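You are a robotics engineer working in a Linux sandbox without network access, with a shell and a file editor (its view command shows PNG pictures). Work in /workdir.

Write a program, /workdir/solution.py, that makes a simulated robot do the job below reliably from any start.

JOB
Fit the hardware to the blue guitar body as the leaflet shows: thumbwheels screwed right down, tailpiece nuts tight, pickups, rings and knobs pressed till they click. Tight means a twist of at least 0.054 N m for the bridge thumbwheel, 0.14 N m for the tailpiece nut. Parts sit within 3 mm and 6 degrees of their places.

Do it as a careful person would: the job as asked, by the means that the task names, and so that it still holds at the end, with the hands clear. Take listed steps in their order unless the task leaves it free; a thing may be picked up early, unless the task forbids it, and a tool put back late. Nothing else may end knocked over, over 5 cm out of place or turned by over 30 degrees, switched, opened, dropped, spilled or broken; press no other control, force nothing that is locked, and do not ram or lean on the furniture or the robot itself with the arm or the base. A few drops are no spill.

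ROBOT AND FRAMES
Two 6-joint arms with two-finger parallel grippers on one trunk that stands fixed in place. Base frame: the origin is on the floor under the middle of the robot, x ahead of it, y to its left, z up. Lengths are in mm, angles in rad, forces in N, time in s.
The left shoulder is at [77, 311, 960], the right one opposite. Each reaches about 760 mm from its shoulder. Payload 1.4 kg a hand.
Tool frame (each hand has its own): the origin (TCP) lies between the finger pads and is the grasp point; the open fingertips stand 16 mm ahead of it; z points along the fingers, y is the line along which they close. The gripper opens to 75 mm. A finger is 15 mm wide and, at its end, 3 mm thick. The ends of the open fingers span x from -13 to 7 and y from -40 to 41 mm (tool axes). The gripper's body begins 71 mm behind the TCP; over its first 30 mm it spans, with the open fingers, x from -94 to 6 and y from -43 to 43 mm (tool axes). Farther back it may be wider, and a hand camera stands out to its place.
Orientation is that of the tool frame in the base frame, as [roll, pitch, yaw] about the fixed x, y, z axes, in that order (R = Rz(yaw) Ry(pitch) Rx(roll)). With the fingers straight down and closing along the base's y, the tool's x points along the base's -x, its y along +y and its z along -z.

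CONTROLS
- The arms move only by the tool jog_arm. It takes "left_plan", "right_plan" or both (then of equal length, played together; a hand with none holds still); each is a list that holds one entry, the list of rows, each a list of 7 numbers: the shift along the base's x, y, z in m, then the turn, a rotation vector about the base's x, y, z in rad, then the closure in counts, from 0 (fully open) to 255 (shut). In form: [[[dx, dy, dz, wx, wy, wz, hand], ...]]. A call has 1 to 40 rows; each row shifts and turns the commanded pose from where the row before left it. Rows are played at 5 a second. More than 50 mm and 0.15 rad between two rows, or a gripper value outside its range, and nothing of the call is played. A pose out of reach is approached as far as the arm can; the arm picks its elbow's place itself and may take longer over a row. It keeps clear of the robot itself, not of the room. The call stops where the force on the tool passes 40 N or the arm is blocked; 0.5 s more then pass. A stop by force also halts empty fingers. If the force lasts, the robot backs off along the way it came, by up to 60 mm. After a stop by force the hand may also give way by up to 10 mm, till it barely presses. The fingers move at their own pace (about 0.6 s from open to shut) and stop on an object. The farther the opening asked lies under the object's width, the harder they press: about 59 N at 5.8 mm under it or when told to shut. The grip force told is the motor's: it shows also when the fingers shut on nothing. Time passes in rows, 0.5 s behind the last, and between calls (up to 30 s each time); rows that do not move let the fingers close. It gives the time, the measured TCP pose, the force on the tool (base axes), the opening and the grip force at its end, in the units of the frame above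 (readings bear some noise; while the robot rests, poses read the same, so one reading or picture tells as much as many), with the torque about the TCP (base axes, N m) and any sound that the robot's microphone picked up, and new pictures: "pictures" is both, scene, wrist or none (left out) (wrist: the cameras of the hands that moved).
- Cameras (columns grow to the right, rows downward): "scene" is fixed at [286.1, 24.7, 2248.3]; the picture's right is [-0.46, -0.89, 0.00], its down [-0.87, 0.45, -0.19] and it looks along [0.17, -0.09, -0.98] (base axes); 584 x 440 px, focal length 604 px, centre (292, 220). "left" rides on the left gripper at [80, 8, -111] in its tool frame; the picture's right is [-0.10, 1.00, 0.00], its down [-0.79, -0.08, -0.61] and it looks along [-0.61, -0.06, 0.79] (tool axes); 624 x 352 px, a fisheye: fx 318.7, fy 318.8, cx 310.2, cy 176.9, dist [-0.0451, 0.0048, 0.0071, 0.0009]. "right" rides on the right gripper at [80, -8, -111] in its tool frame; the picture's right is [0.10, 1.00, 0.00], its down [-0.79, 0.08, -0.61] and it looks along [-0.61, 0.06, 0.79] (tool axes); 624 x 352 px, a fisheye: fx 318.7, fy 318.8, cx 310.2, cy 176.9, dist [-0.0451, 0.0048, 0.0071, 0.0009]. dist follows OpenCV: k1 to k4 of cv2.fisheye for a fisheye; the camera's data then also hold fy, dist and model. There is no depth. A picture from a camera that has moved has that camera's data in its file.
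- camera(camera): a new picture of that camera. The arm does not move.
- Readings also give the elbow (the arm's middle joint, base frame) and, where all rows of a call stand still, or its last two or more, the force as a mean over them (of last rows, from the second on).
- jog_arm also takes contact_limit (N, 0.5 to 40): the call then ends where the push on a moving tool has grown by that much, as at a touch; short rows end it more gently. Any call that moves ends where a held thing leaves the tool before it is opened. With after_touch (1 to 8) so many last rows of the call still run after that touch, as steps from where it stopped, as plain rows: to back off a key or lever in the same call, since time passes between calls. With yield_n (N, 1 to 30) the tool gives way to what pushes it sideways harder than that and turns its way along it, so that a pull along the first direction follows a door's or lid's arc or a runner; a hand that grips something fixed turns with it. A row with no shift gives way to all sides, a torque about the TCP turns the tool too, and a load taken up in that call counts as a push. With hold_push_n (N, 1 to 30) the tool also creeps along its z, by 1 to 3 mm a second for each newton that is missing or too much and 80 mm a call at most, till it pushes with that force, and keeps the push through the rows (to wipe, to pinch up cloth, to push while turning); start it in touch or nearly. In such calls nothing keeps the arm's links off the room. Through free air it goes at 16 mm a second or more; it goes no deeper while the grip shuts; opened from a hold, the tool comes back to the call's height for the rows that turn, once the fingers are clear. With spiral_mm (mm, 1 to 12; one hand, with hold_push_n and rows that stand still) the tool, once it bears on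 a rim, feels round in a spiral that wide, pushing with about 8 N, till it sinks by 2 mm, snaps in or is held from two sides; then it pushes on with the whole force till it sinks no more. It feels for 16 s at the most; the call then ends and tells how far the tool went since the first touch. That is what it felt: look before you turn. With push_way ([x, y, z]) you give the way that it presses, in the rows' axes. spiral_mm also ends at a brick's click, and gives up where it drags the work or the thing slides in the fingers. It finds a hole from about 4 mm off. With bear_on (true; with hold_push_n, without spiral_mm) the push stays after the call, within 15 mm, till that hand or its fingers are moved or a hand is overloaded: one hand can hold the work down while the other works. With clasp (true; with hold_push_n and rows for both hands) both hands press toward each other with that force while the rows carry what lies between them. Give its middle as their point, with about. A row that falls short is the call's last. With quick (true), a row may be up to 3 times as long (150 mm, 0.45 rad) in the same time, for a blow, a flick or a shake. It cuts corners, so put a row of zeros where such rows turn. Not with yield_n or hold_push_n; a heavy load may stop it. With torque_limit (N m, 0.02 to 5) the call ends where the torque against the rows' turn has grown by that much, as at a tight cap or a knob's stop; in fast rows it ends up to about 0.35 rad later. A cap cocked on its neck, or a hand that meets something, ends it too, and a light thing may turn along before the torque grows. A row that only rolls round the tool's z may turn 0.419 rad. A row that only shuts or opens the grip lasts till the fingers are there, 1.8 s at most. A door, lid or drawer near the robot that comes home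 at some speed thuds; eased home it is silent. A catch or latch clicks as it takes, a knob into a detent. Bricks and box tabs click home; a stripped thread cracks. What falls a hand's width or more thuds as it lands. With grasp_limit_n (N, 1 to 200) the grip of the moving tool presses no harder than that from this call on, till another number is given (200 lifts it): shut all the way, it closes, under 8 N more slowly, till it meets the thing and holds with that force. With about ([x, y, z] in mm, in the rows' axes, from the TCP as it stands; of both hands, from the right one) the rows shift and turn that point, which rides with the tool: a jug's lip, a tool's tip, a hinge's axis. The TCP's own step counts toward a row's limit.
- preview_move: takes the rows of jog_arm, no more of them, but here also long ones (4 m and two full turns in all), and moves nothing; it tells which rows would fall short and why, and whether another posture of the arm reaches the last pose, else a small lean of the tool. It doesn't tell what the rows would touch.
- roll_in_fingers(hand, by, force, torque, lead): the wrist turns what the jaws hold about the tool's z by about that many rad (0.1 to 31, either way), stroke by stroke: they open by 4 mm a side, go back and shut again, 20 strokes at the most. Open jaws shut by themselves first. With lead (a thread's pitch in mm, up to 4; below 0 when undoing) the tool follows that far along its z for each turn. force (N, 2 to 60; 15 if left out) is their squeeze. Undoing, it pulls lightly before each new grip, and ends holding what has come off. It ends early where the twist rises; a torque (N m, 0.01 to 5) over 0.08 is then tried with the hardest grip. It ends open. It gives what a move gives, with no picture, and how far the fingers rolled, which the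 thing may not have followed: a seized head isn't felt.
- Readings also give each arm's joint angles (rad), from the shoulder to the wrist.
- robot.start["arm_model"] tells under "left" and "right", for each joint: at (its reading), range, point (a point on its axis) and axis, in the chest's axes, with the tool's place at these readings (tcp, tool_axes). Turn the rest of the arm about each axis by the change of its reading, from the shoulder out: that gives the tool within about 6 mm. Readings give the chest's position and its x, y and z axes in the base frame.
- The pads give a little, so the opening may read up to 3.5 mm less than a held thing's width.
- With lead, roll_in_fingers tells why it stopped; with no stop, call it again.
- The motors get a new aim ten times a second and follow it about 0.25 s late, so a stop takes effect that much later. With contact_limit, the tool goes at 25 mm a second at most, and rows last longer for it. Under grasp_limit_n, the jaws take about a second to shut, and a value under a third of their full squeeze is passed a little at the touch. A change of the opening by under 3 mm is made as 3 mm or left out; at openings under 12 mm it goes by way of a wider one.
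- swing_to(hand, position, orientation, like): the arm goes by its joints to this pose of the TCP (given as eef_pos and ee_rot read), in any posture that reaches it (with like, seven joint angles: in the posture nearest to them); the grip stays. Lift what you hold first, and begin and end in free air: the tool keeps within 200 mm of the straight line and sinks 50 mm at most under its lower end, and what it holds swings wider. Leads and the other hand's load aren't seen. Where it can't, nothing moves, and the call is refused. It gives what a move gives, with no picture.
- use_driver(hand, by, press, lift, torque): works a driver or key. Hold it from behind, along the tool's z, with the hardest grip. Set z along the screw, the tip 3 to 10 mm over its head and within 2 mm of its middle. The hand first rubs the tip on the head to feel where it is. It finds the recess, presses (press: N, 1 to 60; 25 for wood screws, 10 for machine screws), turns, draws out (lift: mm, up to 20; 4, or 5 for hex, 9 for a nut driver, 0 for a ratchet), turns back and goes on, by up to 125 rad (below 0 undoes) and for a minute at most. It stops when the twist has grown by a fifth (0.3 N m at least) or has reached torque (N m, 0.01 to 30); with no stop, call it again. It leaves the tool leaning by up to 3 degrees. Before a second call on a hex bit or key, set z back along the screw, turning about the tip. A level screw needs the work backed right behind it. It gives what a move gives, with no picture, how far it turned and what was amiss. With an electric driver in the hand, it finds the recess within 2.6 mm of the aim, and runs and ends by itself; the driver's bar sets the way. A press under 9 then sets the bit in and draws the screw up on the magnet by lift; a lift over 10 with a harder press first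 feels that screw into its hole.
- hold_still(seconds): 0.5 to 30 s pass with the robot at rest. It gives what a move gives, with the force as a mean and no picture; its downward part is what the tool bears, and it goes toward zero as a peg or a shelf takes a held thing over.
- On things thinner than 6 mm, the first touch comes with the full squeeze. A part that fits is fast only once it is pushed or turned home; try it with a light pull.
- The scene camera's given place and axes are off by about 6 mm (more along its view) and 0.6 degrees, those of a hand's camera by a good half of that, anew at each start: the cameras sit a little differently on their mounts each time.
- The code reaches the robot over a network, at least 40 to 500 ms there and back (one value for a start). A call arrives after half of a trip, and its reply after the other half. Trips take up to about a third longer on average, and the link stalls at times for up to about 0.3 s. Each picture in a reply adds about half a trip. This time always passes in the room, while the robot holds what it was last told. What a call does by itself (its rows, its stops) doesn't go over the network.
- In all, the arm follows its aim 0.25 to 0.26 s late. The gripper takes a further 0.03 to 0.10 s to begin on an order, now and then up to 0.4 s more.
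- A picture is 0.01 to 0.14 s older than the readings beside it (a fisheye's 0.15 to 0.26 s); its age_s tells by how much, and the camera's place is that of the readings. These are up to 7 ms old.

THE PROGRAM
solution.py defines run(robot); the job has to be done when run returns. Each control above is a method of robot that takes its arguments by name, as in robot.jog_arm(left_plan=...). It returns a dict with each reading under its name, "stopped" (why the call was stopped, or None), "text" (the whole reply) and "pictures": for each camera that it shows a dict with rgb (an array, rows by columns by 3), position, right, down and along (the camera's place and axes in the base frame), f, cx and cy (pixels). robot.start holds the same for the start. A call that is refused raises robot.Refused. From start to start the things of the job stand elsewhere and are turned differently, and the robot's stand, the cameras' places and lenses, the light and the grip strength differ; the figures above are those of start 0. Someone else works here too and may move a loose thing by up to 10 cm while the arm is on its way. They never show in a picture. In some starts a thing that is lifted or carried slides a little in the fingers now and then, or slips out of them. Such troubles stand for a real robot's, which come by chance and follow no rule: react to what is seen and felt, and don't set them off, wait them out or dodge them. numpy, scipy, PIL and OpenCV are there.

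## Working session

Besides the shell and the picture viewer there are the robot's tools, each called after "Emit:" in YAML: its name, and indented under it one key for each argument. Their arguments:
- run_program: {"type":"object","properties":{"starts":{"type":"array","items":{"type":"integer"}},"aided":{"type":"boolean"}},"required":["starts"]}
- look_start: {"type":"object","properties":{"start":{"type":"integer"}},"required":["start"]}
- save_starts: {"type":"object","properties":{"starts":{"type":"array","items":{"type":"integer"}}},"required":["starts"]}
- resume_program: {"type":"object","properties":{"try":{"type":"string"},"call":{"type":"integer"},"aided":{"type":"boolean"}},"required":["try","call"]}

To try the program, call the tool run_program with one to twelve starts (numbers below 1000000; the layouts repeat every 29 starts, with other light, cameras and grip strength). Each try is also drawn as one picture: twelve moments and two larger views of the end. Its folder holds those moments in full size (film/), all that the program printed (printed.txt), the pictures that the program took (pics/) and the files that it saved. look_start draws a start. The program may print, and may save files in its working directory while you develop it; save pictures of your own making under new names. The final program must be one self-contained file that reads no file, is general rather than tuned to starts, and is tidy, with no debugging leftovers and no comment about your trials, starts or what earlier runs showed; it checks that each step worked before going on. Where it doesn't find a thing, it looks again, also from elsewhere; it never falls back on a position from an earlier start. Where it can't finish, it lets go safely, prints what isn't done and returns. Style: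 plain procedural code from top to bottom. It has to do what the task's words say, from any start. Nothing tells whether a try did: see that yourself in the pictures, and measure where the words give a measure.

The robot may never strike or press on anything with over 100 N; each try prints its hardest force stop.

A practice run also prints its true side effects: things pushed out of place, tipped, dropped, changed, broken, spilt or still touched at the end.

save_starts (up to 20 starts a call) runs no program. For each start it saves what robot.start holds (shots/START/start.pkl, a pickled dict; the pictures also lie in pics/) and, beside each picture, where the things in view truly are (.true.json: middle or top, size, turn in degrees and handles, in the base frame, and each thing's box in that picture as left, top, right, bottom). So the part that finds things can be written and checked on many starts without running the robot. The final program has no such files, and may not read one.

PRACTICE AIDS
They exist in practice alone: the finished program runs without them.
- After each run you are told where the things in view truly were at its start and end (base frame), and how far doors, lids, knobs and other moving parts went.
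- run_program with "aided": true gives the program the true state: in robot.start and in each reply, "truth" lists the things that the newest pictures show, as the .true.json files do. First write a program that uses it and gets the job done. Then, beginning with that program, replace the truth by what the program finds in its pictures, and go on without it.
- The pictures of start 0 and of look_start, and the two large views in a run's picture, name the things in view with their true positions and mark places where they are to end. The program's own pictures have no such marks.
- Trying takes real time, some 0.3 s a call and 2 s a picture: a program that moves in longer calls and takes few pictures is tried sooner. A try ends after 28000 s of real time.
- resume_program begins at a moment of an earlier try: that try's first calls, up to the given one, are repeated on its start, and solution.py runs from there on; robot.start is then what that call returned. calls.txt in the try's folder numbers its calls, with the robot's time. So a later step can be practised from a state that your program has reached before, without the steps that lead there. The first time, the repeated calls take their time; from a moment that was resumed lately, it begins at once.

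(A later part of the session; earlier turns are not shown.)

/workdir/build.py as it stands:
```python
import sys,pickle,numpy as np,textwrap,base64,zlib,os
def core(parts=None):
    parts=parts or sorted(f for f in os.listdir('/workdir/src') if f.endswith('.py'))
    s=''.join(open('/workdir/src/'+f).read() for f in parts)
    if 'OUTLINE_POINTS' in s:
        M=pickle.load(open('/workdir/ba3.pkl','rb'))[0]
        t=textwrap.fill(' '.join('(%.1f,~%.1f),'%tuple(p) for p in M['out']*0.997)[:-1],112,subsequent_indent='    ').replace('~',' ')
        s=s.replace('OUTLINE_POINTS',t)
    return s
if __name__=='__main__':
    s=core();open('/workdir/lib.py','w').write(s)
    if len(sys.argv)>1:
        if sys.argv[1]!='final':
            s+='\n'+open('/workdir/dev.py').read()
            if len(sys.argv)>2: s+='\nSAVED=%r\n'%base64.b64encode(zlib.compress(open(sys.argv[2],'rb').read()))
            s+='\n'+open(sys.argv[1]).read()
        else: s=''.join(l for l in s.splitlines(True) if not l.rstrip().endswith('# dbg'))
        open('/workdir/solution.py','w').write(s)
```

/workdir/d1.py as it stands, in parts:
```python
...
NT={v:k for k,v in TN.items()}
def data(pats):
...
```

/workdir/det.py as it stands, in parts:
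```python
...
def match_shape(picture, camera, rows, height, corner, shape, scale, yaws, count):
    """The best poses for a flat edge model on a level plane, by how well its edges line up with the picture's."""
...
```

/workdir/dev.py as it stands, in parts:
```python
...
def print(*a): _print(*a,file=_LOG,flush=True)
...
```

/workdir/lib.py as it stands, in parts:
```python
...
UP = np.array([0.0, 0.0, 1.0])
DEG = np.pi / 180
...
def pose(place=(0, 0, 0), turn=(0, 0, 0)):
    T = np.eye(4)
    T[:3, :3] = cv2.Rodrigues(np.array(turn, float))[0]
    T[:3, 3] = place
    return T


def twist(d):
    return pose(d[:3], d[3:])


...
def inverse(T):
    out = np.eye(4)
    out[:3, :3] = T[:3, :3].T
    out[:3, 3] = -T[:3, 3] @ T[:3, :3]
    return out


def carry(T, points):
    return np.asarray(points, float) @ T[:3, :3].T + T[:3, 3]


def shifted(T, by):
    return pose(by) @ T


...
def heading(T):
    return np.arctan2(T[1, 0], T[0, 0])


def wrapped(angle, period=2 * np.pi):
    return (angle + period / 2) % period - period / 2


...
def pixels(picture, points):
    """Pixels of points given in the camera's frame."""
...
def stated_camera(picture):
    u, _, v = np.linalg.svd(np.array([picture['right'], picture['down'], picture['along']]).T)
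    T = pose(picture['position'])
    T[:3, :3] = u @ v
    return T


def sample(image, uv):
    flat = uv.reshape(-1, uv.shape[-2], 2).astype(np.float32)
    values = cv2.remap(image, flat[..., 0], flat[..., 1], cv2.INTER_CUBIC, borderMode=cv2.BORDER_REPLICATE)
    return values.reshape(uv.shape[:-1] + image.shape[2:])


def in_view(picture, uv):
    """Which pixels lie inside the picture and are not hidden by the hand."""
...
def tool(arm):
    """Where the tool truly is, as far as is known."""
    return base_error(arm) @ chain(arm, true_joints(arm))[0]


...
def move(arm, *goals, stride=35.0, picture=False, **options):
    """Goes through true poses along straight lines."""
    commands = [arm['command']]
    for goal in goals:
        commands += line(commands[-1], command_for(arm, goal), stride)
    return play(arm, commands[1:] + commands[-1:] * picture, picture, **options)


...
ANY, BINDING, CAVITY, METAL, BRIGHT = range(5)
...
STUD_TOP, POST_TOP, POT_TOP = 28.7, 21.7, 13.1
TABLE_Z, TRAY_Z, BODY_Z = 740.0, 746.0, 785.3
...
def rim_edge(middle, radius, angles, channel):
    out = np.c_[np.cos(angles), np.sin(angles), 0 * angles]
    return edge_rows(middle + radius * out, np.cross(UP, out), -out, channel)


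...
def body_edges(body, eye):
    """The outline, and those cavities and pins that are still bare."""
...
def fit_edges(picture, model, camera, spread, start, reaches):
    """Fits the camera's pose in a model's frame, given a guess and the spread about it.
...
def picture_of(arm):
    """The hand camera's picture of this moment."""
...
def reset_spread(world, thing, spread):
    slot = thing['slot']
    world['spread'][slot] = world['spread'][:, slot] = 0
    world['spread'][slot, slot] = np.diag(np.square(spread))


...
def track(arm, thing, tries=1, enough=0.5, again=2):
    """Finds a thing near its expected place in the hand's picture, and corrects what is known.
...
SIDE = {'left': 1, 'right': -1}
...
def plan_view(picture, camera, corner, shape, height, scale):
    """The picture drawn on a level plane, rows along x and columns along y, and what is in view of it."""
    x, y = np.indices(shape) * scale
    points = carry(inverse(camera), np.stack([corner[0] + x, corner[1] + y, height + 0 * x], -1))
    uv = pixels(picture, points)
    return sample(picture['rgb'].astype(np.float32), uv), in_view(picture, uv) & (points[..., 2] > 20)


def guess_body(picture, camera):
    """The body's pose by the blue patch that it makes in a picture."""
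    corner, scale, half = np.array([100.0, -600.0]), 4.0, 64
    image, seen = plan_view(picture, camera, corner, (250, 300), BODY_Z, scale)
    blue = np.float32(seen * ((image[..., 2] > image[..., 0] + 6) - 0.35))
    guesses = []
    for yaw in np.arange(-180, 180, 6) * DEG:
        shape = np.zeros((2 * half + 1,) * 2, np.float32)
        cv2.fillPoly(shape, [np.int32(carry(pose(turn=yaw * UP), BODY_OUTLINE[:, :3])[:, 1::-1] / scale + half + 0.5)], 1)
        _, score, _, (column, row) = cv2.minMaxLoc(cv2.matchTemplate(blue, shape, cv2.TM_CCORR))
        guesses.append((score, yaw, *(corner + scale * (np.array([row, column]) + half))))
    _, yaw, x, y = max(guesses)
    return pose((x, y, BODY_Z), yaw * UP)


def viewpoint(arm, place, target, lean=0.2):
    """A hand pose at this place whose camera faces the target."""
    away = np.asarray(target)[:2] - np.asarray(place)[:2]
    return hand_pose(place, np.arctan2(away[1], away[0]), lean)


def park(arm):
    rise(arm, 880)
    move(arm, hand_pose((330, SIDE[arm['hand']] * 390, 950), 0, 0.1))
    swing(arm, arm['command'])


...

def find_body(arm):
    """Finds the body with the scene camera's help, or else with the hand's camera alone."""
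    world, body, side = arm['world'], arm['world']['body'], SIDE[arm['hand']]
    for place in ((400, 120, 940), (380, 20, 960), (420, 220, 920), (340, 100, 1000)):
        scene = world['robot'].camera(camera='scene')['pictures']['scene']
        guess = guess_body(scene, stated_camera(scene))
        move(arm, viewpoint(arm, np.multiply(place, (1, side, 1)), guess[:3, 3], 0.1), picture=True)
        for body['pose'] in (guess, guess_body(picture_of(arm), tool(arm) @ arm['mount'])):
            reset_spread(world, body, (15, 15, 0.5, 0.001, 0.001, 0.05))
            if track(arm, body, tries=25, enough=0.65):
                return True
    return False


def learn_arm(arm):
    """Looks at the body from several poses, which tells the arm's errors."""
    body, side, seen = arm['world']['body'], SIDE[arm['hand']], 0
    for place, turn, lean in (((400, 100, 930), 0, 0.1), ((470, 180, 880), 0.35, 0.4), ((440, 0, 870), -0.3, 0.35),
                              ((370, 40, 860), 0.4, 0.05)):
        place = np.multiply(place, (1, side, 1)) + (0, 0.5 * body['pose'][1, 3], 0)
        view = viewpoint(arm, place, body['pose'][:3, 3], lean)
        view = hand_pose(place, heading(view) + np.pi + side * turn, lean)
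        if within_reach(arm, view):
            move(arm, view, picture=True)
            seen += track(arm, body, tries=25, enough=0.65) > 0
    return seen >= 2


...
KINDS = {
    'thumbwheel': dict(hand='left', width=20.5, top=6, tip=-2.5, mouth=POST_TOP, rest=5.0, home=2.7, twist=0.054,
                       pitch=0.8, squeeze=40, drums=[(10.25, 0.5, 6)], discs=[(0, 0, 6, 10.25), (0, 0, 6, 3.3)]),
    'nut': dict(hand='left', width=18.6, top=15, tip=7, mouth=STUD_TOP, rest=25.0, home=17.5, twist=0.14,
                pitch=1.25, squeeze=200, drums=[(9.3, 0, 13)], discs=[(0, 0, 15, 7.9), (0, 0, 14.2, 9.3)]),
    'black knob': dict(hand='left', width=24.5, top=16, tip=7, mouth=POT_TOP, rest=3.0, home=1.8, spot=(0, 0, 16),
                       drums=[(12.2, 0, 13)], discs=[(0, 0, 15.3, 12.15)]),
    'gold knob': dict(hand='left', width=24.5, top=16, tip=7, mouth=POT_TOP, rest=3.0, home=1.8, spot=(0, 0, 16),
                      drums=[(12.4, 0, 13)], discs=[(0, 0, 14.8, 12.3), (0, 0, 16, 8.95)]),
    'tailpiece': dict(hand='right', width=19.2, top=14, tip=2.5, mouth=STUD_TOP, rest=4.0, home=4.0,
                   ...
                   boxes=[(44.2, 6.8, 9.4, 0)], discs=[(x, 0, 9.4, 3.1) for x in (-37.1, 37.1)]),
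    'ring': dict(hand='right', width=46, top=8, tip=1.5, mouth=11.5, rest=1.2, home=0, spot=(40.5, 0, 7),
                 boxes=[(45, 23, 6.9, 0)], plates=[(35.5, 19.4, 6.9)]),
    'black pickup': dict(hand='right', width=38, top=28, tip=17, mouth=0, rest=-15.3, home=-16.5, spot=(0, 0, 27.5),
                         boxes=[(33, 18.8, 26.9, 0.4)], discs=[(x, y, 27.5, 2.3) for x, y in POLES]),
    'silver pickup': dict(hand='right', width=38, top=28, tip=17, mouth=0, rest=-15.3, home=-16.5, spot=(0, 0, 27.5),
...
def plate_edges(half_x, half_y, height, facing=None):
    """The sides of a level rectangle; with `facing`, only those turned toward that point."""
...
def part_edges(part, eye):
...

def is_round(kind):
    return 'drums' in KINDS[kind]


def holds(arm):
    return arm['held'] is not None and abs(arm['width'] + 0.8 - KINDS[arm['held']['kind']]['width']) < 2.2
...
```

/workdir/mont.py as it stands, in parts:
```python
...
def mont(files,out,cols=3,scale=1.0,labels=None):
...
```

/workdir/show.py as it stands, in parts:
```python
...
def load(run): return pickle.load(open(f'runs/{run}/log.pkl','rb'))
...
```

View /workdir/v/a.png

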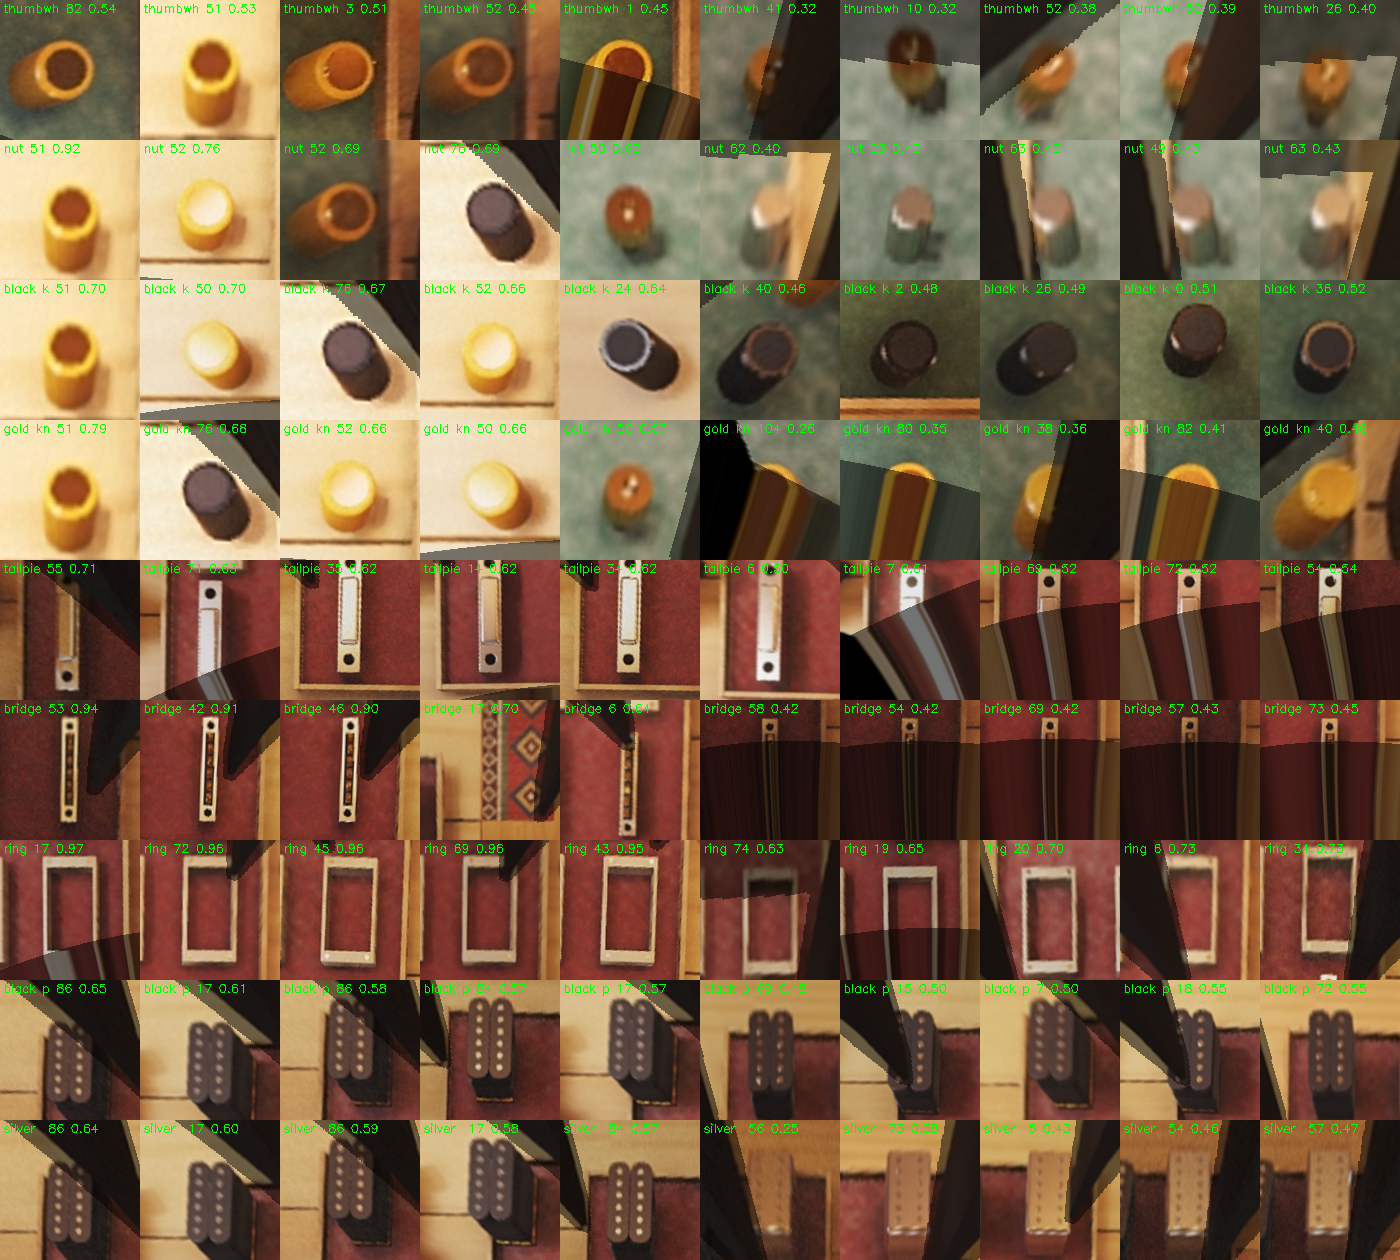

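```bash
cd /workdir && cat > d3.py <<'E'
from d1 import *
D=data(['022*','021*']);R=pickle.load(open('d2.pkl','rb'));O=[]
def refine(s,kind,T):
    part=dict(kind=kind);cam=inverse(T)@s['cam']
    d,told,m,seen=fit_edges(s['pic'],lambda e:part_edges(part,e),cam,np.diag(np.square([1.5,1.5,1.5,.002,.002,1e-4 if is_round(kind) else 0.03])),np.zeros(6),(3,2.5,2.5))
    n=len(part_edges(part,cam[:3,3]))
    return T@inverse(twist(d)),m/max(seen,1),seen/n
def col(s,P): return np.median(sample(s['pic']['rgb'].astype(np.float32),px(s,P)[None])[0],0)
for r in R:
    s=D[r['n']];kind=r['kind'];K=KINDS[kind]
    if r['sc']<0.3: continue
    T=r['T'].copy();T[2,3]=r['foot']
    T,share,vis=refine(s,kind,T)
    near=min([(np.linalg.norm(p[:2]-T[:2,3]),k) for o in D if o['run']==s['run'] and o['hand']==s['hand'] for k,p,y in o['parts']])
    true=r['true'] or (near[1] if near[0]<13 else None)
    a=np.arange(12)*np.pi/6;w=K['width']/2
    top=col(s,carry(T,np.c_[0.55*w*np.cos(a),0.55*w*np.sin(a),0*a+K['top']]))
    e=(inverse(T)@s['cam'])[:3,3];b=np.arctan2(e[1],e[0])+np.linspace(-.8,.8,9)
    side=col(s,carry(T,np.c_[w*np.cos(b),w*np.sin(b),0*b+K['top']*.45]))
    rim=col(s,carry(T,np.c_[0.87*w*np.cos(a),0.87*w*np.sin(a),0*a+K['top']-.5]))
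    O.append(dict(r,T=T,share=share,vis=vis,true=true,top=top,side=side,rim=rim,ref=np.percentile(s['pic']['rgb'][s['pic']['hidden']==0],80,axis=0)))
pickle.dump(O,open('d3.pkl','wb'))
for kind in KINDS:
    print(kind)
    for t in set(r['true'] for r in O if r['kind']==kind):
        L=[r for r in O if r['kind']==kind and r['true']==t and r['vis']>0.85]
        if L: print('    %-14s %3d'%(t,len(L)),np.percentile([r['share'] for r in L],[0,10,50,90,100]),np.percentile([r['sc'] for r in L],[0,10,50,90,100]))
E
python3 d3.py
```

```text
thumbwheel
    None            16 [0.3  0.39 0.5  0.58 0.6 ] [0.3  0.3  0.35 0.4  0.44]
    black knob      33 [0.31 0.36 0.46 0.52 0.58] [0.32 0.37 0.41 0.5  0.52]
    thumbwheel      37 [0.34 0.69 0.74 0.8  0.84] [0.31 0.47 0.61 0.74 0.8 ]
    gold knob       57 [0.33 0.39 0.48 0.55 0.63] [0.32 0.39 0.45 0.53 0.56]
    nut             36 [0.23 0.26 0.31 0.47 0.6 ] [0.31 0.32 0.41 0.48 0.5 ]
nut
    None            45 [0.26 0.34 0.44 0.54 0.63] [0.31 0.34 0.44 0.52 0.57]
    black knob      26 [0.24 0.32 0.44 0.59 0.61] [0.4  0.46 0.62 0.86 0.9 ]
    thumbwheel      35 [0.39 0.46 0.51 0.59 0.71] [0.46 0.53 0.61 0.72 0.79]
    gold knob       41 [0.27 0.37 0.51 0.6  0.64] [0.42 0.53 0.76 0.92 0.94]
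    nut             53 [0.49 0.63 0.72 0.79 0.88] [0.4  0.45 0.74 0.89 0.92]
black knob
    None            43 [0.29 0.33 0.43 0.5  0.6 ] [0.3  0.33 0.41 0.51 0.57]
    black knob      45 [0.36 0.38 0.76 0.88 0.91] [0.36 0.44 0.6  0.7  0.83]
    thumbwheel      32 [0.28 0.34 0.4  0.46 0.54] [0.36 0.39 0.47 0.55 0.6 ]
    gold knob       55 [0.67 0.79 0.9  0.94 0.96] [0.66 0.84 0.89 0.93 0.96]
    nut             13 [0.24 0.26 0.34 0.45 0.48] [0.33 0.35 0.39 0.45 0.5 ]
gold knob
    None            26 [0.25 0.32 0.41 0.47 0.51] [0.3  0.31 0.35 0.41 0.45]
    black knob      39 [0.19 0.55 0.72 0.77 0.8 ] [0.36 0.46 0.59 0.76 0.85]
    thumbwheel      32 [0.36 0.38 0.45 0.49 0.5 ] [0.42 0.44 0.51 0.61 0.71]
    gold knob       55 [0.64 0.69 0.81 0.91 0.97] [0.48 0.62 0.75 0.9  0.93]
    nut             30 [0.3  0.33 0.37 0.43 0.51] [0.31 0.34 0.46 0.5  0.53]
tailpiece
    tailpiece       23 [0.52 0.7  0.73 0.76 0.82] [0.5  0.9  0.93 0.95 0.95]
    bridge           4 [0.41 0.41 0.44 0.47 0.48] [0.41 0.41 0.41 0.44 0.44]
    None           104 [0.32 0.39 0.48 0.56 0.63] [0.32 0.43 0.49 0.57 0.62]
bridge
    None            83 [0.33 0.42 0.56 0.71 0.77] [0.31 0.38 0.52 0.58 0.7 ]
    bridge          45 [0.43 0.49 0.73 0.84 0.91] [0.5  0.52 0.87 0.94 0.96]
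    ring             8 [0.42 0.43 0.5  0.55 0.56] [0.37 0.38 0.39 0.41 0.41]
    tailpiece       23 [0.39 0.41 0.49 0.58 0.68] [0.45 0.47 0.49 0.52 0.54]
ring
    None            38 [0.38 0.47 0.63 0.77 0.82] [0.3  0.45 0.58 0.77 0.79]
    ring           124 [0.63 0.69 0.81 0.91 0.95] [0.65 0.71 0.78 0.96 0.97]
black pickup
    None            64 [0.26 0.3  0.41 0.66 0.7 ] [0.3  0.31 0.33 0.47 0.56]
    black pickup    28 [0.64 0.66 0.72 0.85 0.87] [0.37 0.46 0.56 0.68 0.72]
    silver pickup   18 [0.57 0.6  0.71 0.75 0.8 ] [0.33 0.36 0.45 0.54 0.56]
silver pickup
    None            43 [0.27 0.29 0.56 0.67 0.72] [0.3  0.3  0.35 0.49 0.54]
    black pickup    28 [0.63 0.66 0.71 0.86 0.91] [0.36 0.46 0.56 0.69 0.72]
    silver pickup   19 [0.56 0.58 0.69 0.75 0.81] [0.33 0.37 0.43 0.54 0.56]
```

```bash
cd /workdir && cat > d4.py <<'E'
from d1 import *
O=pickle.load(open('d3.pkl','rb'))
P=lambda x:np.percentile(x,[0,5,50,95,100])
for kind in KINDS:
    L=[r for r in O if r['kind']==kind and r['true']==kind and r['vis']>0.85 and r['share']>0.58]
    print(kind,len(L))
    for f in('top','rim','side'):
        c=np.array([r[f] for r in L]);ref=np.array([r['ref'] for r in L])
        print('   ',f,'R/ref',P(c[:,0]/ref[:,0]),'B/R',P(c[:,2]/c[:,0]),'R',P(c[:,0]).round())
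E
python3 d4.py
```

```text
thumbwheel 36
    top R/ref [0.54 0.56 0.69 0.93 0.99] B/R [0.14 0.15 0.21 0.27 0.28] R [111. 116. 157. 209. 252.]
    rim R/ref [0.49 0.53 0.65 0.88 0.93] B/R [0.17 0.17 0.27 0.34 0.38] R [104. 107. 144. 195. 237.]
    side R/ref [0.31 0.33 0.38 0.52 0.64] B/R [0.24 0.29 0.4  0.47 0.51] R [ 64.  68.  90. 117. 118.]
nut 52
    top R/ref [0.63 0.7  0.93 1.05 1.07] B/R [0.34 0.42 0.59 0.95 1.  ] R [139. 153. 210. 254. 255.]
    rim R/ref [0.65 0.68 0.86 0.99 1.  ] B/R [0.38 0.46 0.64 0.85 0.9 ] R [134. 149. 192. 238. 253.]
    side R/ref [0.23 0.26 0.31 0.75 0.9 ] B/R [0.31 0.38 0.74 0.87 0.97] R [ 48.  54.  75. 153. 206.]
black knob 38
    top R/ref [0.22 0.25 0.3  0.46 0.49] B/R [0.56 0.58 0.77 0.83 0.92] R [ 52.  55.  67. 106. 120.]
    rim R/ref [0.17 0.18 0.3  0.69 0.73] B/R [0.45 0.49 0.62 0.85 0.86] R [ 38.  41.  70. 161. 167.]
    side R/ref [0.12 0.13 0.15 0.39 0.52] B/R [0.41 0.47 0.85 0.94 0.97] R [ 26.  26.  35.  87. 121.]
gold knob 55
    top R/ref [0.37 0.63 0.88 1.06 1.08] B/R [0.12 0.12 0.18 0.75 0.88] R [ 93. 118. 192. 248. 255.]
    rim R/ref [0.74 0.82 0.99 1.04 1.17] B/R [0.2  0.21 0.29 0.4  0.56] R [178. 185. 213. 253. 255.]
    side R/ref [0.35 0.41 0.51 0.65 0.78] B/R [0.14 0.18 0.25 0.3  0.4 ] R [ 68.  81. 113. 162. 193.]
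tailpiece 22
    top R/ref [1.05 1.05 1.16 1.31 1.32] B/R [0.5  0.51 0.72 0.94 0.97] R [190. 194. 215. 233. 241.]
    rim R/ref [0.96 0.97 1.11 1.23 1.29] B/R [0.48 0.5  0.68 0.86 0.86] R [179. 179. 203. 224. 228.]
    side R/ref [0.33 0.39 1.09 1.32 1.33] B/R [0.33 0.4  0.57 0.92 0.93] R [ 54.  68. 202. 223. 233.]
bridge 31
    top R/ref [0.45 0.5  0.58 0.72 0.81] B/R [0.28 0.29 0.32 0.38 0.4 ] R [ 85.  89. 104. 131. 148.]
    rim R/ref [0.68 0.7  0.81 0.95 0.98] B/R [0.34 0.35 0.47 0.65 0.72] R [114. 122. 152. 172. 175.]
    side R/ref [0.31 0.34 0.48 0.61 0.68] B/R [0.31 0.32 0.41 0.53 0.58] R [ 59.  63.  83. 117. 125.]
ring 124
    top R/ref [0.47 0.49 0.67 0.79 0.84] B/R [0.33 0.35 0.4  0.45 0.5 ] R [ 69.  76. 128. 153. 169.]
    rim R/ref [0.4  0.46 0.64 0.76 0.81] B/R [0.33 0.35 0.41 0.46 0.5 ] R [ 59.  69. 119. 149. 163.]
    side R/ref [0.42 0.49 0.68 0.81 0.85] B/R [0.33 0.34 0.39 0.44 0.5 ] R [ 62.  77. 127. 152. 168.]
black pickup 28
    top R/ref [0.38 0.39 0.44 0.55 0.58] B/R [0.48 0.5  0.59 0.74 0.75] R [ 68.  71.  80.  98. 102.]
    rim R/ref [0.38 0.38 0.44 0.57 0.59] B/R [0.52 0.53 0.62 0.74 0.74] R [ 66.  67.  80. 101. 104.]
    side R/ref [0.17 0.18 0.23 0.56 0.62] B/R [0.51 0.53 0.71 0.84 0.86] R [ 29.  29.  43. 100. 109.]
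silver pickup 17
    top R/ref [0.86 0.87 1.07 1.12 1.12] B/R [0.42 0.42 0.46 0.54 0.56] R [157. 159. 169. 201. 205.]
    rim R/ref [0.84 0.84 1.   1.06 1.07] B/R [0.43 0.44 0.46 0.54 0.55] R [149. 152. 165. 190. 196.]
    side R/ref [0.51 0.52 0.91 1.08 1.15] B/R [0.37 0.39 0.49 0.68 0.77] R [ 75.  81. 156. 194. 202.]
```

```bash
cd /workdir && grep -h "^before\|^touch\|^peck\|^ON\|^FETCH" runs/022_start3/log.txt | cut -c1-130 | sed -n 6,37p; grep -h "^PLAN\|^TIGHT\|^DONE\|^SEATED" runs/022_start23/log.txt | cut -c1-170; python3 -c "
import pickle,numpy as np
s=pickle.load(open('shots/0/start.pkl','rb'));print(np.round(s['arm_model']['left']['range'],2))"
```

```text
FETCH silver pickup [ 662.79 -336.1   746.  ] [[ 0. 32. -0.]] 221.1
before [-1.05  0.47  3.56 -0.    0.14  0.02]
touch [-1.55  0.42 -0.78 -0.02 -0.04  0.07]
peck 0.61 [-0.93 -0.07 -0.9   0.08  0.5   0.17] [  12.41    0.07   32.28    0.24 -148.38    0.06] [([531.0, -19.0, 798.0], -58.0, 
before [-2.41  0.16  1.67  0.07  0.57 -0.06]
touch [-5.19  0.35 -2.02 -0.03  0.92 -0.06]
peck 0.69 [-4.38 -0.44 -1.16  0.    0.97 -0.1 ] [  12.38    0.08   32.42    0.21 -148.22    0.09] [([528.0, -21.0, 798.0], -59.0, 
before [-1.04 -0.18  2.28 -0.1   0.25 -0.12]
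touch [-3.83 -0.04 -1.66 -0.03  0.59 -0.23]
peck 0.67 [-3.02  0.33 -1.16  0.07  0.79 -0.15] [  12.38    0.09   32.37    0.19 -148.15    0.14] [([529.0, -19.0, 798.0], -59.0, 
before [-1.87 -0.01  1.93 -0.1   0.45  0.11]
touch [-3.6   0.32 -1.9   0.    0.51  0.08]
peck 0.7 [-3.41  0.04 -1.26  0.07  0.84  0.12] [  12.45    0.11   32.44    0.17 -147.91    0.17] [([529.0, -20.0, 798.0], -59.0, 2
before [-1.83 -0.29  1.98 -0.05  0.48  0.14]
touch [-3.74  0.11 -1.97  0.05  0.82  0.2 ]
peck 0.69 [-3.6  -0.2  -1.34  0.06  1.2   0.18] [  12.45    0.13   32.49    0.14 -147.82    0.2 ] [([529.0, -20.0, 798.0], -59.0, 
before [-0.84  1.11  2.59  0.12  0.14 -0.19]
touch [-3.07  1.26 -2.31  0.2   0.36 -0.34]
peck 0.69 [-1.9   1.48 -1.08  0.1   0.64 -0.28] [  12.51    0.15   32.45    0.11 -147.59    0.22] [([529.0, -18.0, 798.0], -59.0, 
before [-1.15 -0.95  1.91  0.03  0.39  0.08]
touch [-2.29 -0.89 -1.16  0.07  0.38  0.  ]
peck 0.67 [-2.37 -0.79 -1.03  0.11  0.61  0.07] [  12.46    0.17   32.52    0.11 -147.59    0.23] [([530.0, -20.0, 798.0], -59.0, 
before [-0.87 -0.29  3.08 -0.01  0.33 -0.09]
touch [-2.    0.1  -1.65  0.08  0.39 -0.03]
peck 0.68 [-1.43 -0.11 -1.25  0.07  0.77 -0.11] [  12.5     0.17   32.39    0.18 -147.47    0.22] [([530.0, -19.0, 798.0], -59.0, 
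before [-1.04  0.02  2.86 -0.04  0.45  0.22]
touch [-0.06  0.11 -2.12  0.01 -0.18  0.16]
peck 0.62 [  1.44  -0.08 -12.52  -0.01   0.17   0.12] [  12.67    0.17   32.16    0.25 -147.36    0.19] [([533.0, -17.0, 787.0], -
ON 8
FETCH ring [ 557.8  -334.99  746.  ] [[ 0. 22. -0.]] 431.7
before [-0.93 -0.31 15.04  0.05  0.06  0.02]
touch [-0.77  0.12  1.25  0.13  0.62 -0.09]
SEATED tailpiece 0.8 [-0.44 -0.92  5.21  0.01 -0.26 -0.03] [([438.0, -6.0, 796.0], -60.0, 0, [789.0, 803.0])]
DONE tailpiece True
SEATED thumbwheel 0.81 [-0.35  0.03  5.33 -0.02 -0.09 -0.02] [([494.0, -26.0, 793.0], -127.0, 0, [790.0, 796.0])]
PLAN 24.0 0.9000000000000006
TIGHT [0.21 0.33 0.33] [-0.18, 0.09, 0.27] [([494.0, -26.0, 791.0], -127.0, 0, [788.0, 794.0])]
TIGHT [0.29 0.32 0.39] [-0.23, 0.0, 0.33] [([494.0, -26.0, 791.0], -127.0, 0, [788.0, 794.0])]
SEATED thumbwheel 0.79 [ 0.08 -0.16  2.57  0.01  0.02 -0.  ] [([494.0, -26.0, 791.0], -127.0, 0, [788.0, 794.0])]
DONE thumbwheel True
SEATED nut 0.73 [-0.52 -0.1  25.38  0.05  0.18  0.02] [([474.0, 17.0, 818.0], 151.0, 0, [810.0, 825.0])]
PLAN 12.0 1.3500000000000003
TIGHT [0.19 0.36 0.38] [-0.23, -0.14, 0.33] [([474.0, 16.0, 810.0], 143.0, 0, [803.0, 818.0])]
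TIGHT [0.1  0.22 0.33] [-0.06, -0.08, 0.32] [([474.0, 16.0, 810.0], 145.0, 0, [803.0, 818.0])]
SEATED nut 0.81 [-0.22 -0.18 17.88  0.04  0.21  0.  ] [([474.0, 16.0, 810.0], 145.0, 0, [803.0, 818.0])]
DONE nut True
[[-2.58  3.02]
 [-1.54  2.06]
 [ 0.    0.  ]
 [ 0.03  3.05]
 [-1.54  1.54]
 [ 0.03  3.11]
 [-2.06  2.06]]
```

```bash
cd /workdir && python3 - <<'E'
import re
s=open('src/d_body.py').read()
a=s.index('def guess_body');b=s.index('def viewpoint')
s=s[:a]+'''def match_shape(picture, camera, rows, height, area, scale, period, count):
    """The best scores and poses of a flat edge model on a level plane, within an area given by two corners.

    Directions count as doubled angles, so that edges match whichever of their sides is the brighter.
    """
    corner, shape = np.array(area[0], float), np.int32(np.subtract(area[1], area[0]) / scale)
    image, seen = plan_view(picture, camera, corner, shape, height, scale)
    slope_x, slope_y = np.gradient(cv2.GaussianBlur(image, (0, 0), 0.7), axis=(0, 1))
    lines = seen * np.sum((slope_x + 1j * slope_y) ** 2, 2) / (np.sum(slope_x ** 2 + slope_y ** 2, 2) + 100)
    maps = np.float32([lines.real, lines.imag, seen])
    half = int(np.linalg.norm(rows[:, :2], axis=1).max() / scale) + 2
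    best, best_yaw = np.zeros(shape), np.zeros(shape)
    for yaw in np.linspace(0, period, int(period * half / 2) + 1, endpoint=False):
        x, y = np.int32(carry(pose(turn=yaw * UP), rows[:, :3])[:, :2].T / scale + half + 0.5)
        across = 2 * (np.arctan2(rows[:, 7], rows[:, 6]) + yaw)
        sums = []
        for values, weights in zip(maps, (np.cos(across), np.sin(across), 1)):
            kernel = np.zeros((2 * half + 1,) * 2, np.float32)
            np.add.at(kernel, (x, y), weights)
            sums.append(cv2.filter2D(values, -1, kernel, borderType=cv2.BORDER_CONSTANT))
        score = (sums[0] + sums[1]) / np.maximum(sums[2], 0.75 * len(rows))
        best, best_yaw = np.maximum(best, score), np.where(score > best, yaw, best_yaw)
    peaks = [tuple(peak) for peak in np.argwhere((best > 0.25) & (best == cv2.dilate(best, np.ones((9, 9)))))]
    peaks.sort(key=lambda peak: -best[peak])
    return [(best[peak], pose((*(corner + scale * np.array(peak)), height), best_yaw[peak] * UP)) for peak in peaks[:count]]


def guess_body(body, picture, camera):
    rows = body_edges(body, 1000 * UP)
    matches = match_shape(picture, camera, rows[rows[:, 2] == 0], BODY_Z, ((100, -600), (1000, 600)), 3.0, 2 * np.pi, 1)
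    return [T for _, T in matches]


'''+s[b:]
a=s.index('def find_body');b=s.index('def learn_arm')
s=s[:a]+'''def find_body(arm):
    """Finds the body with the scene camera's help, or else with the hand's camera alone."""
    world, body, side = arm['world'], arm['world']['body'], SIDE[arm['hand']]
    for place in ((400, 120, 940), (380, 20, 960), (420, 220, 920), (340, 100, 1000)):
        park(arm)
        scene = world['robot'].camera(camera='scene')['pictures']['scene']
        guesses = guess_body(body, scene, stated_camera(scene))
        target = guesses[0][:3, 3] if guesses else (600, 0)
        move(arm, viewpoint(arm, np.multiply(place, (1, side, 1)), target, 0.1), picture=True)
        for body['pose'] in guesses + guess_body(body, picture_of(arm), tool(arm) @ arm['mount']):
            reset_spread(world, body, (15, 15, 0.5, 0.001, 0.001, 0.05))
            if track(arm, body, tries=25, enough=0.65):
                return True
    return False


'''+s[b:]
open('src/d_body.py','w').write(s)
s=open('src/e_parts.py').read()
s=s.replace("""    'black knob': dict(hand='left', width=24.5, top=16, tip=7, mouth=POT_TOP, rest=3.0, home=1.8, spot=(0, 0, 16),
                       drums""","""    'black knob': dict(hand='left', width=24.5, top=16, tip=7, mouth=POT_TOP, rest=3.0, home=1.8, straddle=0,
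                       dark=True, drums""").replace("""    'gold knob': dict(hand='left', width=24.5, top=16, tip=7, mouth=POT_TOP, rest=3.0, home=1.8, spot=(0, 0, 16),
                      drums""","""    'gold knob': dict(hand='left', width=24.5, top=16, tip=7, mouth=POT_TOP, rest=3.0, home=1.8, straddle=0,
                      dark=False, drums""").replace("spot=(40.5, 0, 7)","straddle=41").replace("""spot=(0, 0, 27.5),
                         boxes=[(33,""","""straddle=0,
                         dark=True, boxes=[(33,""").replace("""spot=(0, 0, 27.5),
                          boxes=[(33.9,""","""straddle=0,
                          dark=False, boxes=[(33.9,""")
s+='''

def is_round(kind):
    return 'drums' in KINDS[kind]
'''
open('src/e_parts.py','w').write(s)
s=open('src/f_work.py').read()
s=s.replace('''def is_round(kind):
    return 'drums' in KINDS[kind]


''','')
open('src/f_work.py','w').write(s)
E
cat > src/g_find.py <<'E'


# ---------------------------------------------------------------- finding the parts

TRAY_RIM = np.vstack([plate_edges(167.5, 90, 0), plate_edges(162.5, 85, 0)])
RIM_Z, PEG_Z = 752.0, 753.0


def looks_dark(picture, camera, kind):
    """Whether a part's top is black rather than metal. The camera's pose is given in the part's frame."""
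    ring = rim_edge(kind['top'] * UP, 0.27 * kind['width'], np.arange(12) * np.pi / 6, ANY)[:, :3]
    red, _, blue = np.median(sample(picture['rgb'], pixels(picture, carry(inverse(camera), ring))), 0)
    return red < 0.7 * np.percentile(picture['rgb'][picture['hidden'] == 0, 0], 80) and blue > 0.38 * red


def sight_parts(picture, camera, hand, area, floor):
    """The parts that stand on a floor in this area, as (score, kind, pose). Each place goes to its best match."""
    matches = []
    for name, kind in KINDS.items():
        if kind['hand'] != hand:
            continue
        part = dict(kind=name)
        rows = part_edges(part, np.array([1, 0, 1000]))
        rows = rows[(rows[:, 2] > rows[:, 2].max() - 2) & (rows[:, 5] == 0)]
        top, foot = rows[:, 2].mean(), max(floor, kind.get('peg', 0))
        scale, period = (1.0, 0) if is_round(name) else (1.3, np.pi)
        spread = np.diag(np.square([1.5, 1.5, 1.5, 0.002, 0.002, 0.01 * period + 1e-4]))
        for score, T in match_shape(picture, camera, rows, foot + top, area, scale, period, 8):
            eye = inverse(shifted(T, -top * UP)) @ camera
            d, _, matched, seen = fit_edges(picture, lambda at: part_edges(part, at), eye, spread, np.zeros(6), (3, 2.5, 2.5))
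            eye, whole = twist(d) @ eye, len(part_edges(part, eye[:3, 3]))
            if kind.get('dark') in (None, looks_dark(picture, eye, kind)):
                matches.append((matched / max(seen, 0.9 * whole) + 0.4 * score, name, camera @ inverse(eye)))
    winners = []
    for match in sorted(matches, key=lambda match: -match[0]):
        if not any(overlap(match, winner) for winner in winners):
            winners.append(match)
    return winners


def overlap(match, other):
    widths = KINDS[match[1]]['width'] + KINDS[other[1]]['width']
    off = np.abs(inverse(other[2]) @ match[2])[:2, 3]
    return np.hypot(*off) < 0.45 * widths if is_round(other[1]) else (off < (55, 0.45 * widths)).all()
E
sed -i "s/pitch=0.8, squeeze=40, drums/pitch=0.8, squeeze=40, peg=753, drums/" src/e_parts.py; python3 build.py
cat > d5.py <<'E'
from d1 import *
import lib,sys
D=data(['022*','021*']);R=[];k=int(sys.argv[1])
for n,s in enumerate(D):
    if n%2!=k: continue
    c=s['tool'][:2,3];area=(c+(-150,-230),c+(260,230));t=time.time()
    W=lib.sight_parts(s['pic'],s['cam'],s['hand'],area,746);t=time.time()-t
    st=int(s['run'].split('start')[1]);T=json.load(open(glob.glob(f'shots/{st}/pics/*scene.true.json')[0]))['things']
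    P=[(NT[t['name']],carry(s['gauge'],t['centre'])) for t in T if t['name'] in NT]+[(k_,p) for o in D if o['run']==s['run'] and o['hand']==s['hand'] for k_,p,y in o['parts']]
    for sc,kind,T in W:
        near=min([(np.linalg.norm(p[:2]-T[:2,3]),k_) for k_,p in P])
        R.append(dict(n=n,kind=kind,sc=sc,T=T,d=near[0],true=near[1] if near[0]<16 else None,t=t))
    tr=lib.match_shape(s['pic'],s['cam'],TRAY_RIM,752,(c-300,c+400),2.0,np.pi,2)
    R.append(dict(n=n,kind='tray',tr=tr))
pickle.dump(R,open('d5_%d.pkl'%k,'wb'))
E
cat > d6.py <<'E'
from d1 import *
R=sum([pickle.load(open('d5_%d.pkl'%k,'rb')) for k in(0,1)],[])
for kind in KINDS:
    print(kind,np.mean([r['t'] for r in R if r['kind']==kind]).round(1))
    for t in set(r['true'] for r in R if r['kind']==kind):
        L=[r for r in R if r['kind']==kind and r['true']==t];print('    %-14s %3d'%(t,len(L)),np.percentile([r['sc'] for r in L],[0,10,30,50,90,100]),np.percentile([r['d'] for r in L],[50,90]) if t==kind else '')
D=data(['022*','021*']);ims=[];lab=[]
for kind in KINDS:
    L=sorted([r for r in R if r['kind']==kind and r['true']!=kind],key=lambda r:-r['sc'])[:5]
    for r in L+L[-1:]*(5-len(L)):
        s=D[r['n']];h=30 if is_round(kind) else 60
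        im,seen=plan_view(s['pic'],s['cam'],r['T'][:2,3]-h,(140,140),r['T'][2,3]+KINDS[kind]['top'],h/70)
        ims.append(np.ascontiguousarray(np.uint8(np.clip(im,0,255)*(0.5+0.5*seen[...,None]))[::-1,::-1,::-1]));lab.append('%s %d %.2f'%(kind[:7],r['n'],r['sc']))
mont(ims,'v/a.png',10,1,lab)
for r in sorted([r for r in R if r['kind']=='tray'],key=lambda r:r['n'])[:32]:
    s=D[r['n']];print(s['run'],s['hand'],s['view'],[(round(float(a),2),T[:2,3].round(),round(wrapped(heading(T),np.pi)/DEG)) for a,T in r['tr']])
E
export OMP_NUM_THREADS=1; (python3 d5.py 0 & python3 d5.py 1; wait); python3 d6.py
```

```text
thumbwheel 0.5
    None            65 [0.35 0.38 0.46 0.57 0.71 0.78] 
    nut              5 [0.38 0.43 0.52 0.55 0.69 0.75] 
    thumbwheel      48 [0.5  0.62 0.91 0.97 1.05 1.08] [4.82 7.13]
nut 0.5
    None           104 [0.34 0.45 0.53 0.6  0.71 0.83] 
    black knob       4 [0.4  0.53 0.78 0.85 0.91 0.93] 
    thumbwheel       5 [0.64 0.65 0.68 0.72 0.76 0.78] 
    gold knob        6 [0.24 0.29 0.34 0.38 0.55 0.59] 
    nut             69 [0.58 0.83 0.95 0.98 1.05 1.1 ] [4.68 7.65]
black knob 0.5
    None            18 [0.34 0.49 0.52 0.56 0.76 0.87] 
    black knob      41 [0.39 0.9  0.99 1.04 1.12 1.19] [4.58 7.14]
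    thumbwheel       1 [0.7 0.7 0.7 0.7 0.7 0.7] 
    gold knob        2 [0.55 0.55 0.56 0.57 0.58 0.59] 
gold knob 0.5
    None            37 [0.3  0.34 0.39 0.44 0.59 0.66] 
    tailpiece        3 [0.57 0.57 0.58 0.59 0.62 0.63] 
    gold knob       64 [0.65 0.86 1.01 1.07 1.25 1.32] [4.32 5.98]
tailpiece 5.5
    None           122 [0.39 0.49 0.55 0.59 0.69 0.76] 
    tailpiece       37 [0.45 0.56 0.75 1.07 1.12 1.18] [5.71 7.41]
bridge 5.5
    None            88 [0.36 0.46 0.55 0.64 0.86 1.  ] 
    bridge          34 [0.46 0.48 1.06 1.13 1.21 1.26] [6.24 8.19]
ring 5.6
    ring            84 [0.51 0.95 1.16 1.23 1.29 1.32] [6.72 8.47]
    None            51 [0.33 0.49 0.53 0.61 0.69 0.8 ] 
black pickup 5.7
    None             1 [0.52 0.52 0.52 0.52 0.52 0.52] 
    black pickup    15 [0.71 0.82 1.03 1.08 1.14 1.15] [6.89 8.  ]
silver pickup 5.7
    None             4 [0.51 0.53 0.55 0.59 0.67 0.69] 
    silver pickup   20 [0.62 0.72 0.83 0.88 0.99 1.03] [7.45 9.01]
022_start12 left 0 [(0.61, array([588., 673.]), 0), (0.58, array([478., 385.]), 0)]
022_start12 left 1 [(0.59, array([748., 671.]), 0), (0.54, array([472., 385.]), 0)]
022_start12 left 2 [(0.65, array([478., 384.]), 0), (0.52, array([336., 636.]), -90)]
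022_start12 left 3 [(0.53, array([472., 385.]), 0), (0.5, array([498., 603.]), -90)]
022_start12 right 0 [(0.52, array([ 484., -286.]), -1), (0.42, array([ 476., -312.]), 1)]
022_start12 right 1 [(0.4, array([ 498., -286.]), -1), (0.4, array([ 482., -286.]), -1)]
022_start12 right 2 [(0.74, array([ 484., -286.]), -1), (0.58, array([ 434., -284.]), -1)]
022_start12 right 3 [(0.56, array([ 499., -287.]), 0), (0.54, array([ 519., -287.]), -1)]
022_start12 right 0 [(0.53, array([ 485., -284.]), -1), (0.41, array([ 477., -314.]), 1)]
022_start12 left 1 [(0.61, array([745., 677.]), 0), (0.53, array([471., 391.]), 0)]
022_start15 left 0 [(0.57, array([512., 545.]), -90), (0.57, array([590., 623.]), 0)]
022_start15 left 1 [(0.57, array([748., 619.]), 0), (0.49, array([496., 581.]), -90)]
022_start15 left 2 [(0.6, array([477., 333.]), 0), (0.55, array([511., 583.]), -90)]
022_start15 left 3 [(0.49, array([495., 547.]), -90), (0.49, array([471., 331.]), 0)]
022_start15 right 0 [(0.5, array([ 472., -343.]), 0), (0.38, array([ 434., -343.]), 0)]
022_start15 right 1 [(0.36, array([ 466., -344.]), 1), (0.34, array([ 570., -342.]), 0)]
022_start15 right 2 [(0.71, array([ 471., -344.]), 0), (0.56, array([ 437., -344.]), 0)]
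022_start15 right 3 [(0.43, array([ 486., -343.]), 0), (0.42, array([ 466., -343.]), 0)]
022_start15 right 1 [(0.35, array([ 466., -342.]), 0), (0.33, array([ 570., -342.]), 0)]
022_start15 right 1 [(0.38, array([ 465., -338.]), 0), (0.32, array([ 569., -338.]), 0)]
022_start15 right 0 [(0.48, array([ 472., -340.]), 0), (0.36, array([ 432., -340.]), 0)]
022_start15 right 0 [(0.46, array([ 471., -338.]), 0), (0.33, array([ 433., -338.]), 0)]
022_start15 left 0 [(0.57, array([585., 624.]), 0), (0.56, array([507., 546.]), -90)]
022_start15 left 0 [(0.58, array([585., 623.]), 0), (0.56, array([507., 545.]), -90)]
022_start16 left 0 [(0.59, array([599., 622.]), 0), (0.54, array([521., 544.]), -90)]
022_start16 left 1 [(0.57, array([762., 619.]), 0), (0.47, array([508., 587.]), -90)]
022_start16 left 2 [(0.66, array([480., 338.]), 1), (0.56, array([444., 338.]), 1)]
022_start16 left 3 [(0.54, array([479., 339.]), 1), (0.47, array([507., 591.]), -90)]
022_start16 right 0 [(0.48, array([ 487., -352.]), -1), (0.46, array([ 475., -350.]), -1)]
022_start16 right 1 [(0.36, array([ 600., -529.]), -1), (0.36, array([ 580., -353.]), 0)]
022_start16 right 2 [(0.68, array([ 487., -352.]), -1), (0.66, array([ 475., -350.]), -1)]
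022_start16 right 3 [(0.52, array([ 501., -352.]), -1), (0.51, array([ 539., -354.]), -1)]
```

View /workdir/v/a.png

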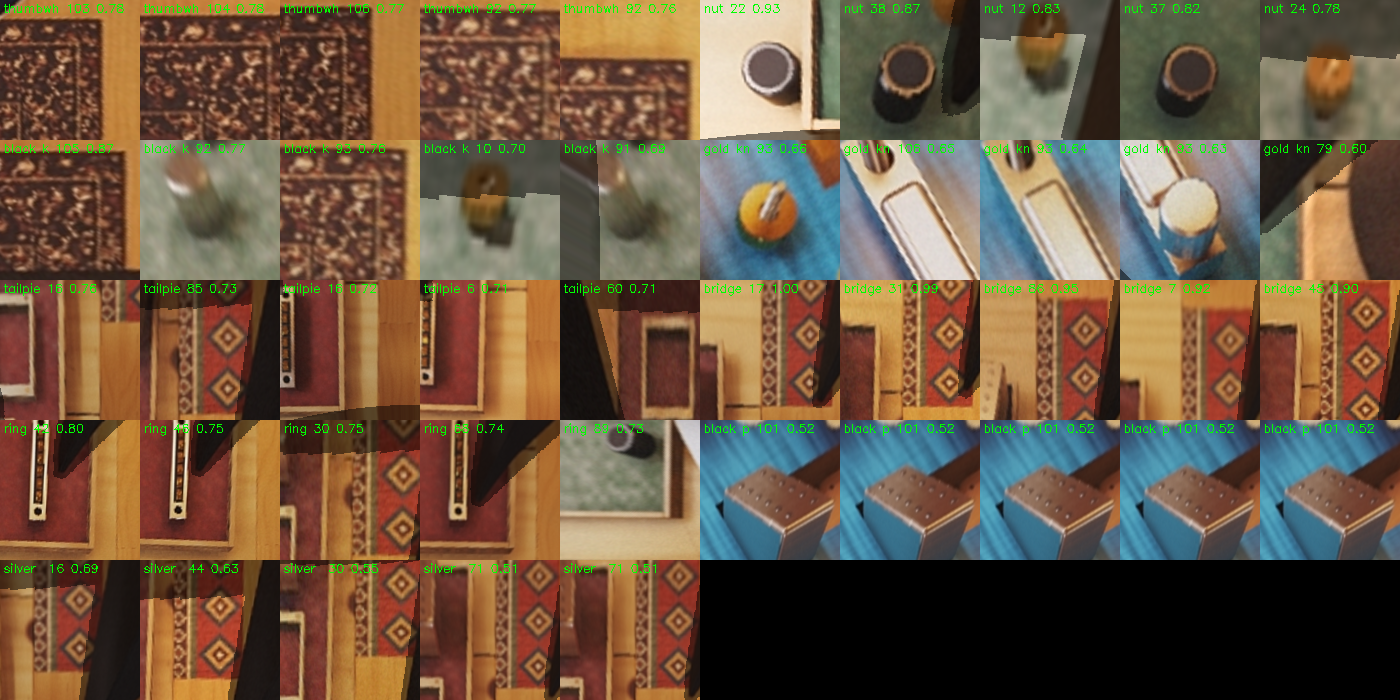

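```bash
cd /workdir && cat > d7.py <<'E'
from d1 import *
R=sum([pickle.load(open('d5_%d.pkl'%k,'rb')) for k in(0,1)],[]);D=data(['022*','021*'])
O=[]
for r in R:
    if r['kind']=='tray' or r['true']!=r['kind'] or r['sc']<0.8: continue
    s=D[r['n']];T=r['T'];K=KINDS[r['kind']]
    z=min([(np.linalg.norm(p[:2]-T[:2,3]),p[2]) for o in D if o['run']==s['run'] and o['hand']==s['hand'] for k_,p,y in o['parts'] if k_==r['kind']] or [(0,0)])[1]
    a=np.arange(24)*np.pi/12;rad=K['width']/2+np.array([4,7,10.])
    P=T[:3,3]*(1,1,0)+(0,0,746)+np.stack([rad[:,None]*np.cos(a),rad[:,None]*np.sin(a),0*rad[:,None]*a],-1)
    uv=px(s,P);c=sample(s['pic']['rgb'].astype(np.float32),uv)[in_view(s['pic'],uv)]
    ref=np.percentile(s['pic']['rgb'][s['pic']['hidden']==0],80,axis=0)
    g=c[:,1]/c[:,0];w=ref[1]/ref[0]
    felt=(g>min(1.17*w,1.02))|(g<0.72*w)
    O.append((s['hand'],z<743,felt.mean(),np.percentile(g,75 if s['hand']=='left' else 25),w,r['kind'],r['n']))
for h in('left','right'):
  for t in(0,1):
    L=[o for o in O if o[0]==h and o[1]==t]
    if L: print(h,'table' if t else 'tray',len(L),*[np.percentile([f(o) for o in L],[0,5,50,95,100]) for f in(lambda o:o[2],lambda o:o[3],lambda o:o[3]/o[4],lambda o:o[4])],sep='\n   ')
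print(sorted([(round(o[2],2),o[5],o[6]) for o in O if not o[1]])[:8],sorted([(round(o[2],2),o[5],o[6]) for o in O if o[1]])[-5:])
E
python3 d7.py
```

```text
left
   tray
   186
   [0.   0.06 0.58 0.82 0.94]
   [0.92 0.95 1.06 1.17 1.21]
   [1.02 1.07 1.18 1.31 1.37]
   [0.74 0.82 0.92 0.96 0.98]
left
   table
   17
   [0.   0.   0.01 0.12 0.14]
   [0.79 0.79 0.89 0.93 0.94]
   [0.94 0.95 0.96 1.01 1.01]
   [0.82 0.82 0.92 0.95 0.95]
right
   tray
   162
   [0.01 0.08 0.62 0.8  0.87]
   [0.41 0.42 0.48 0.57 0.9 ]
   [0.52 0.53 0.62 0.82 1.05]
   [0.64 0.65 0.76 0.85 0.86]
[(np.float64(0.0), 'black knob', 2), (np.float64(0.0), 'nut', 0), (np.float64(0.0), 'nut', 2), (np.float64(0.01), 'black knob', 2), (np.float64(0.01), 'nut', 3), (np.float64(0.01), 'nut', 3), (np.float64(0.01), 'ring', 53), (np.float64(0.03), 'gold knob', 41)] [(np.float64(0.04), 'nut', 65), (np.float64(0.06), 'black knob', 12), (np.float64(0.1), 'black knob', 66), (np.float64(0.11), 'black knob', 10), (np.float64(0.14), 'gold knob', 51)]
```

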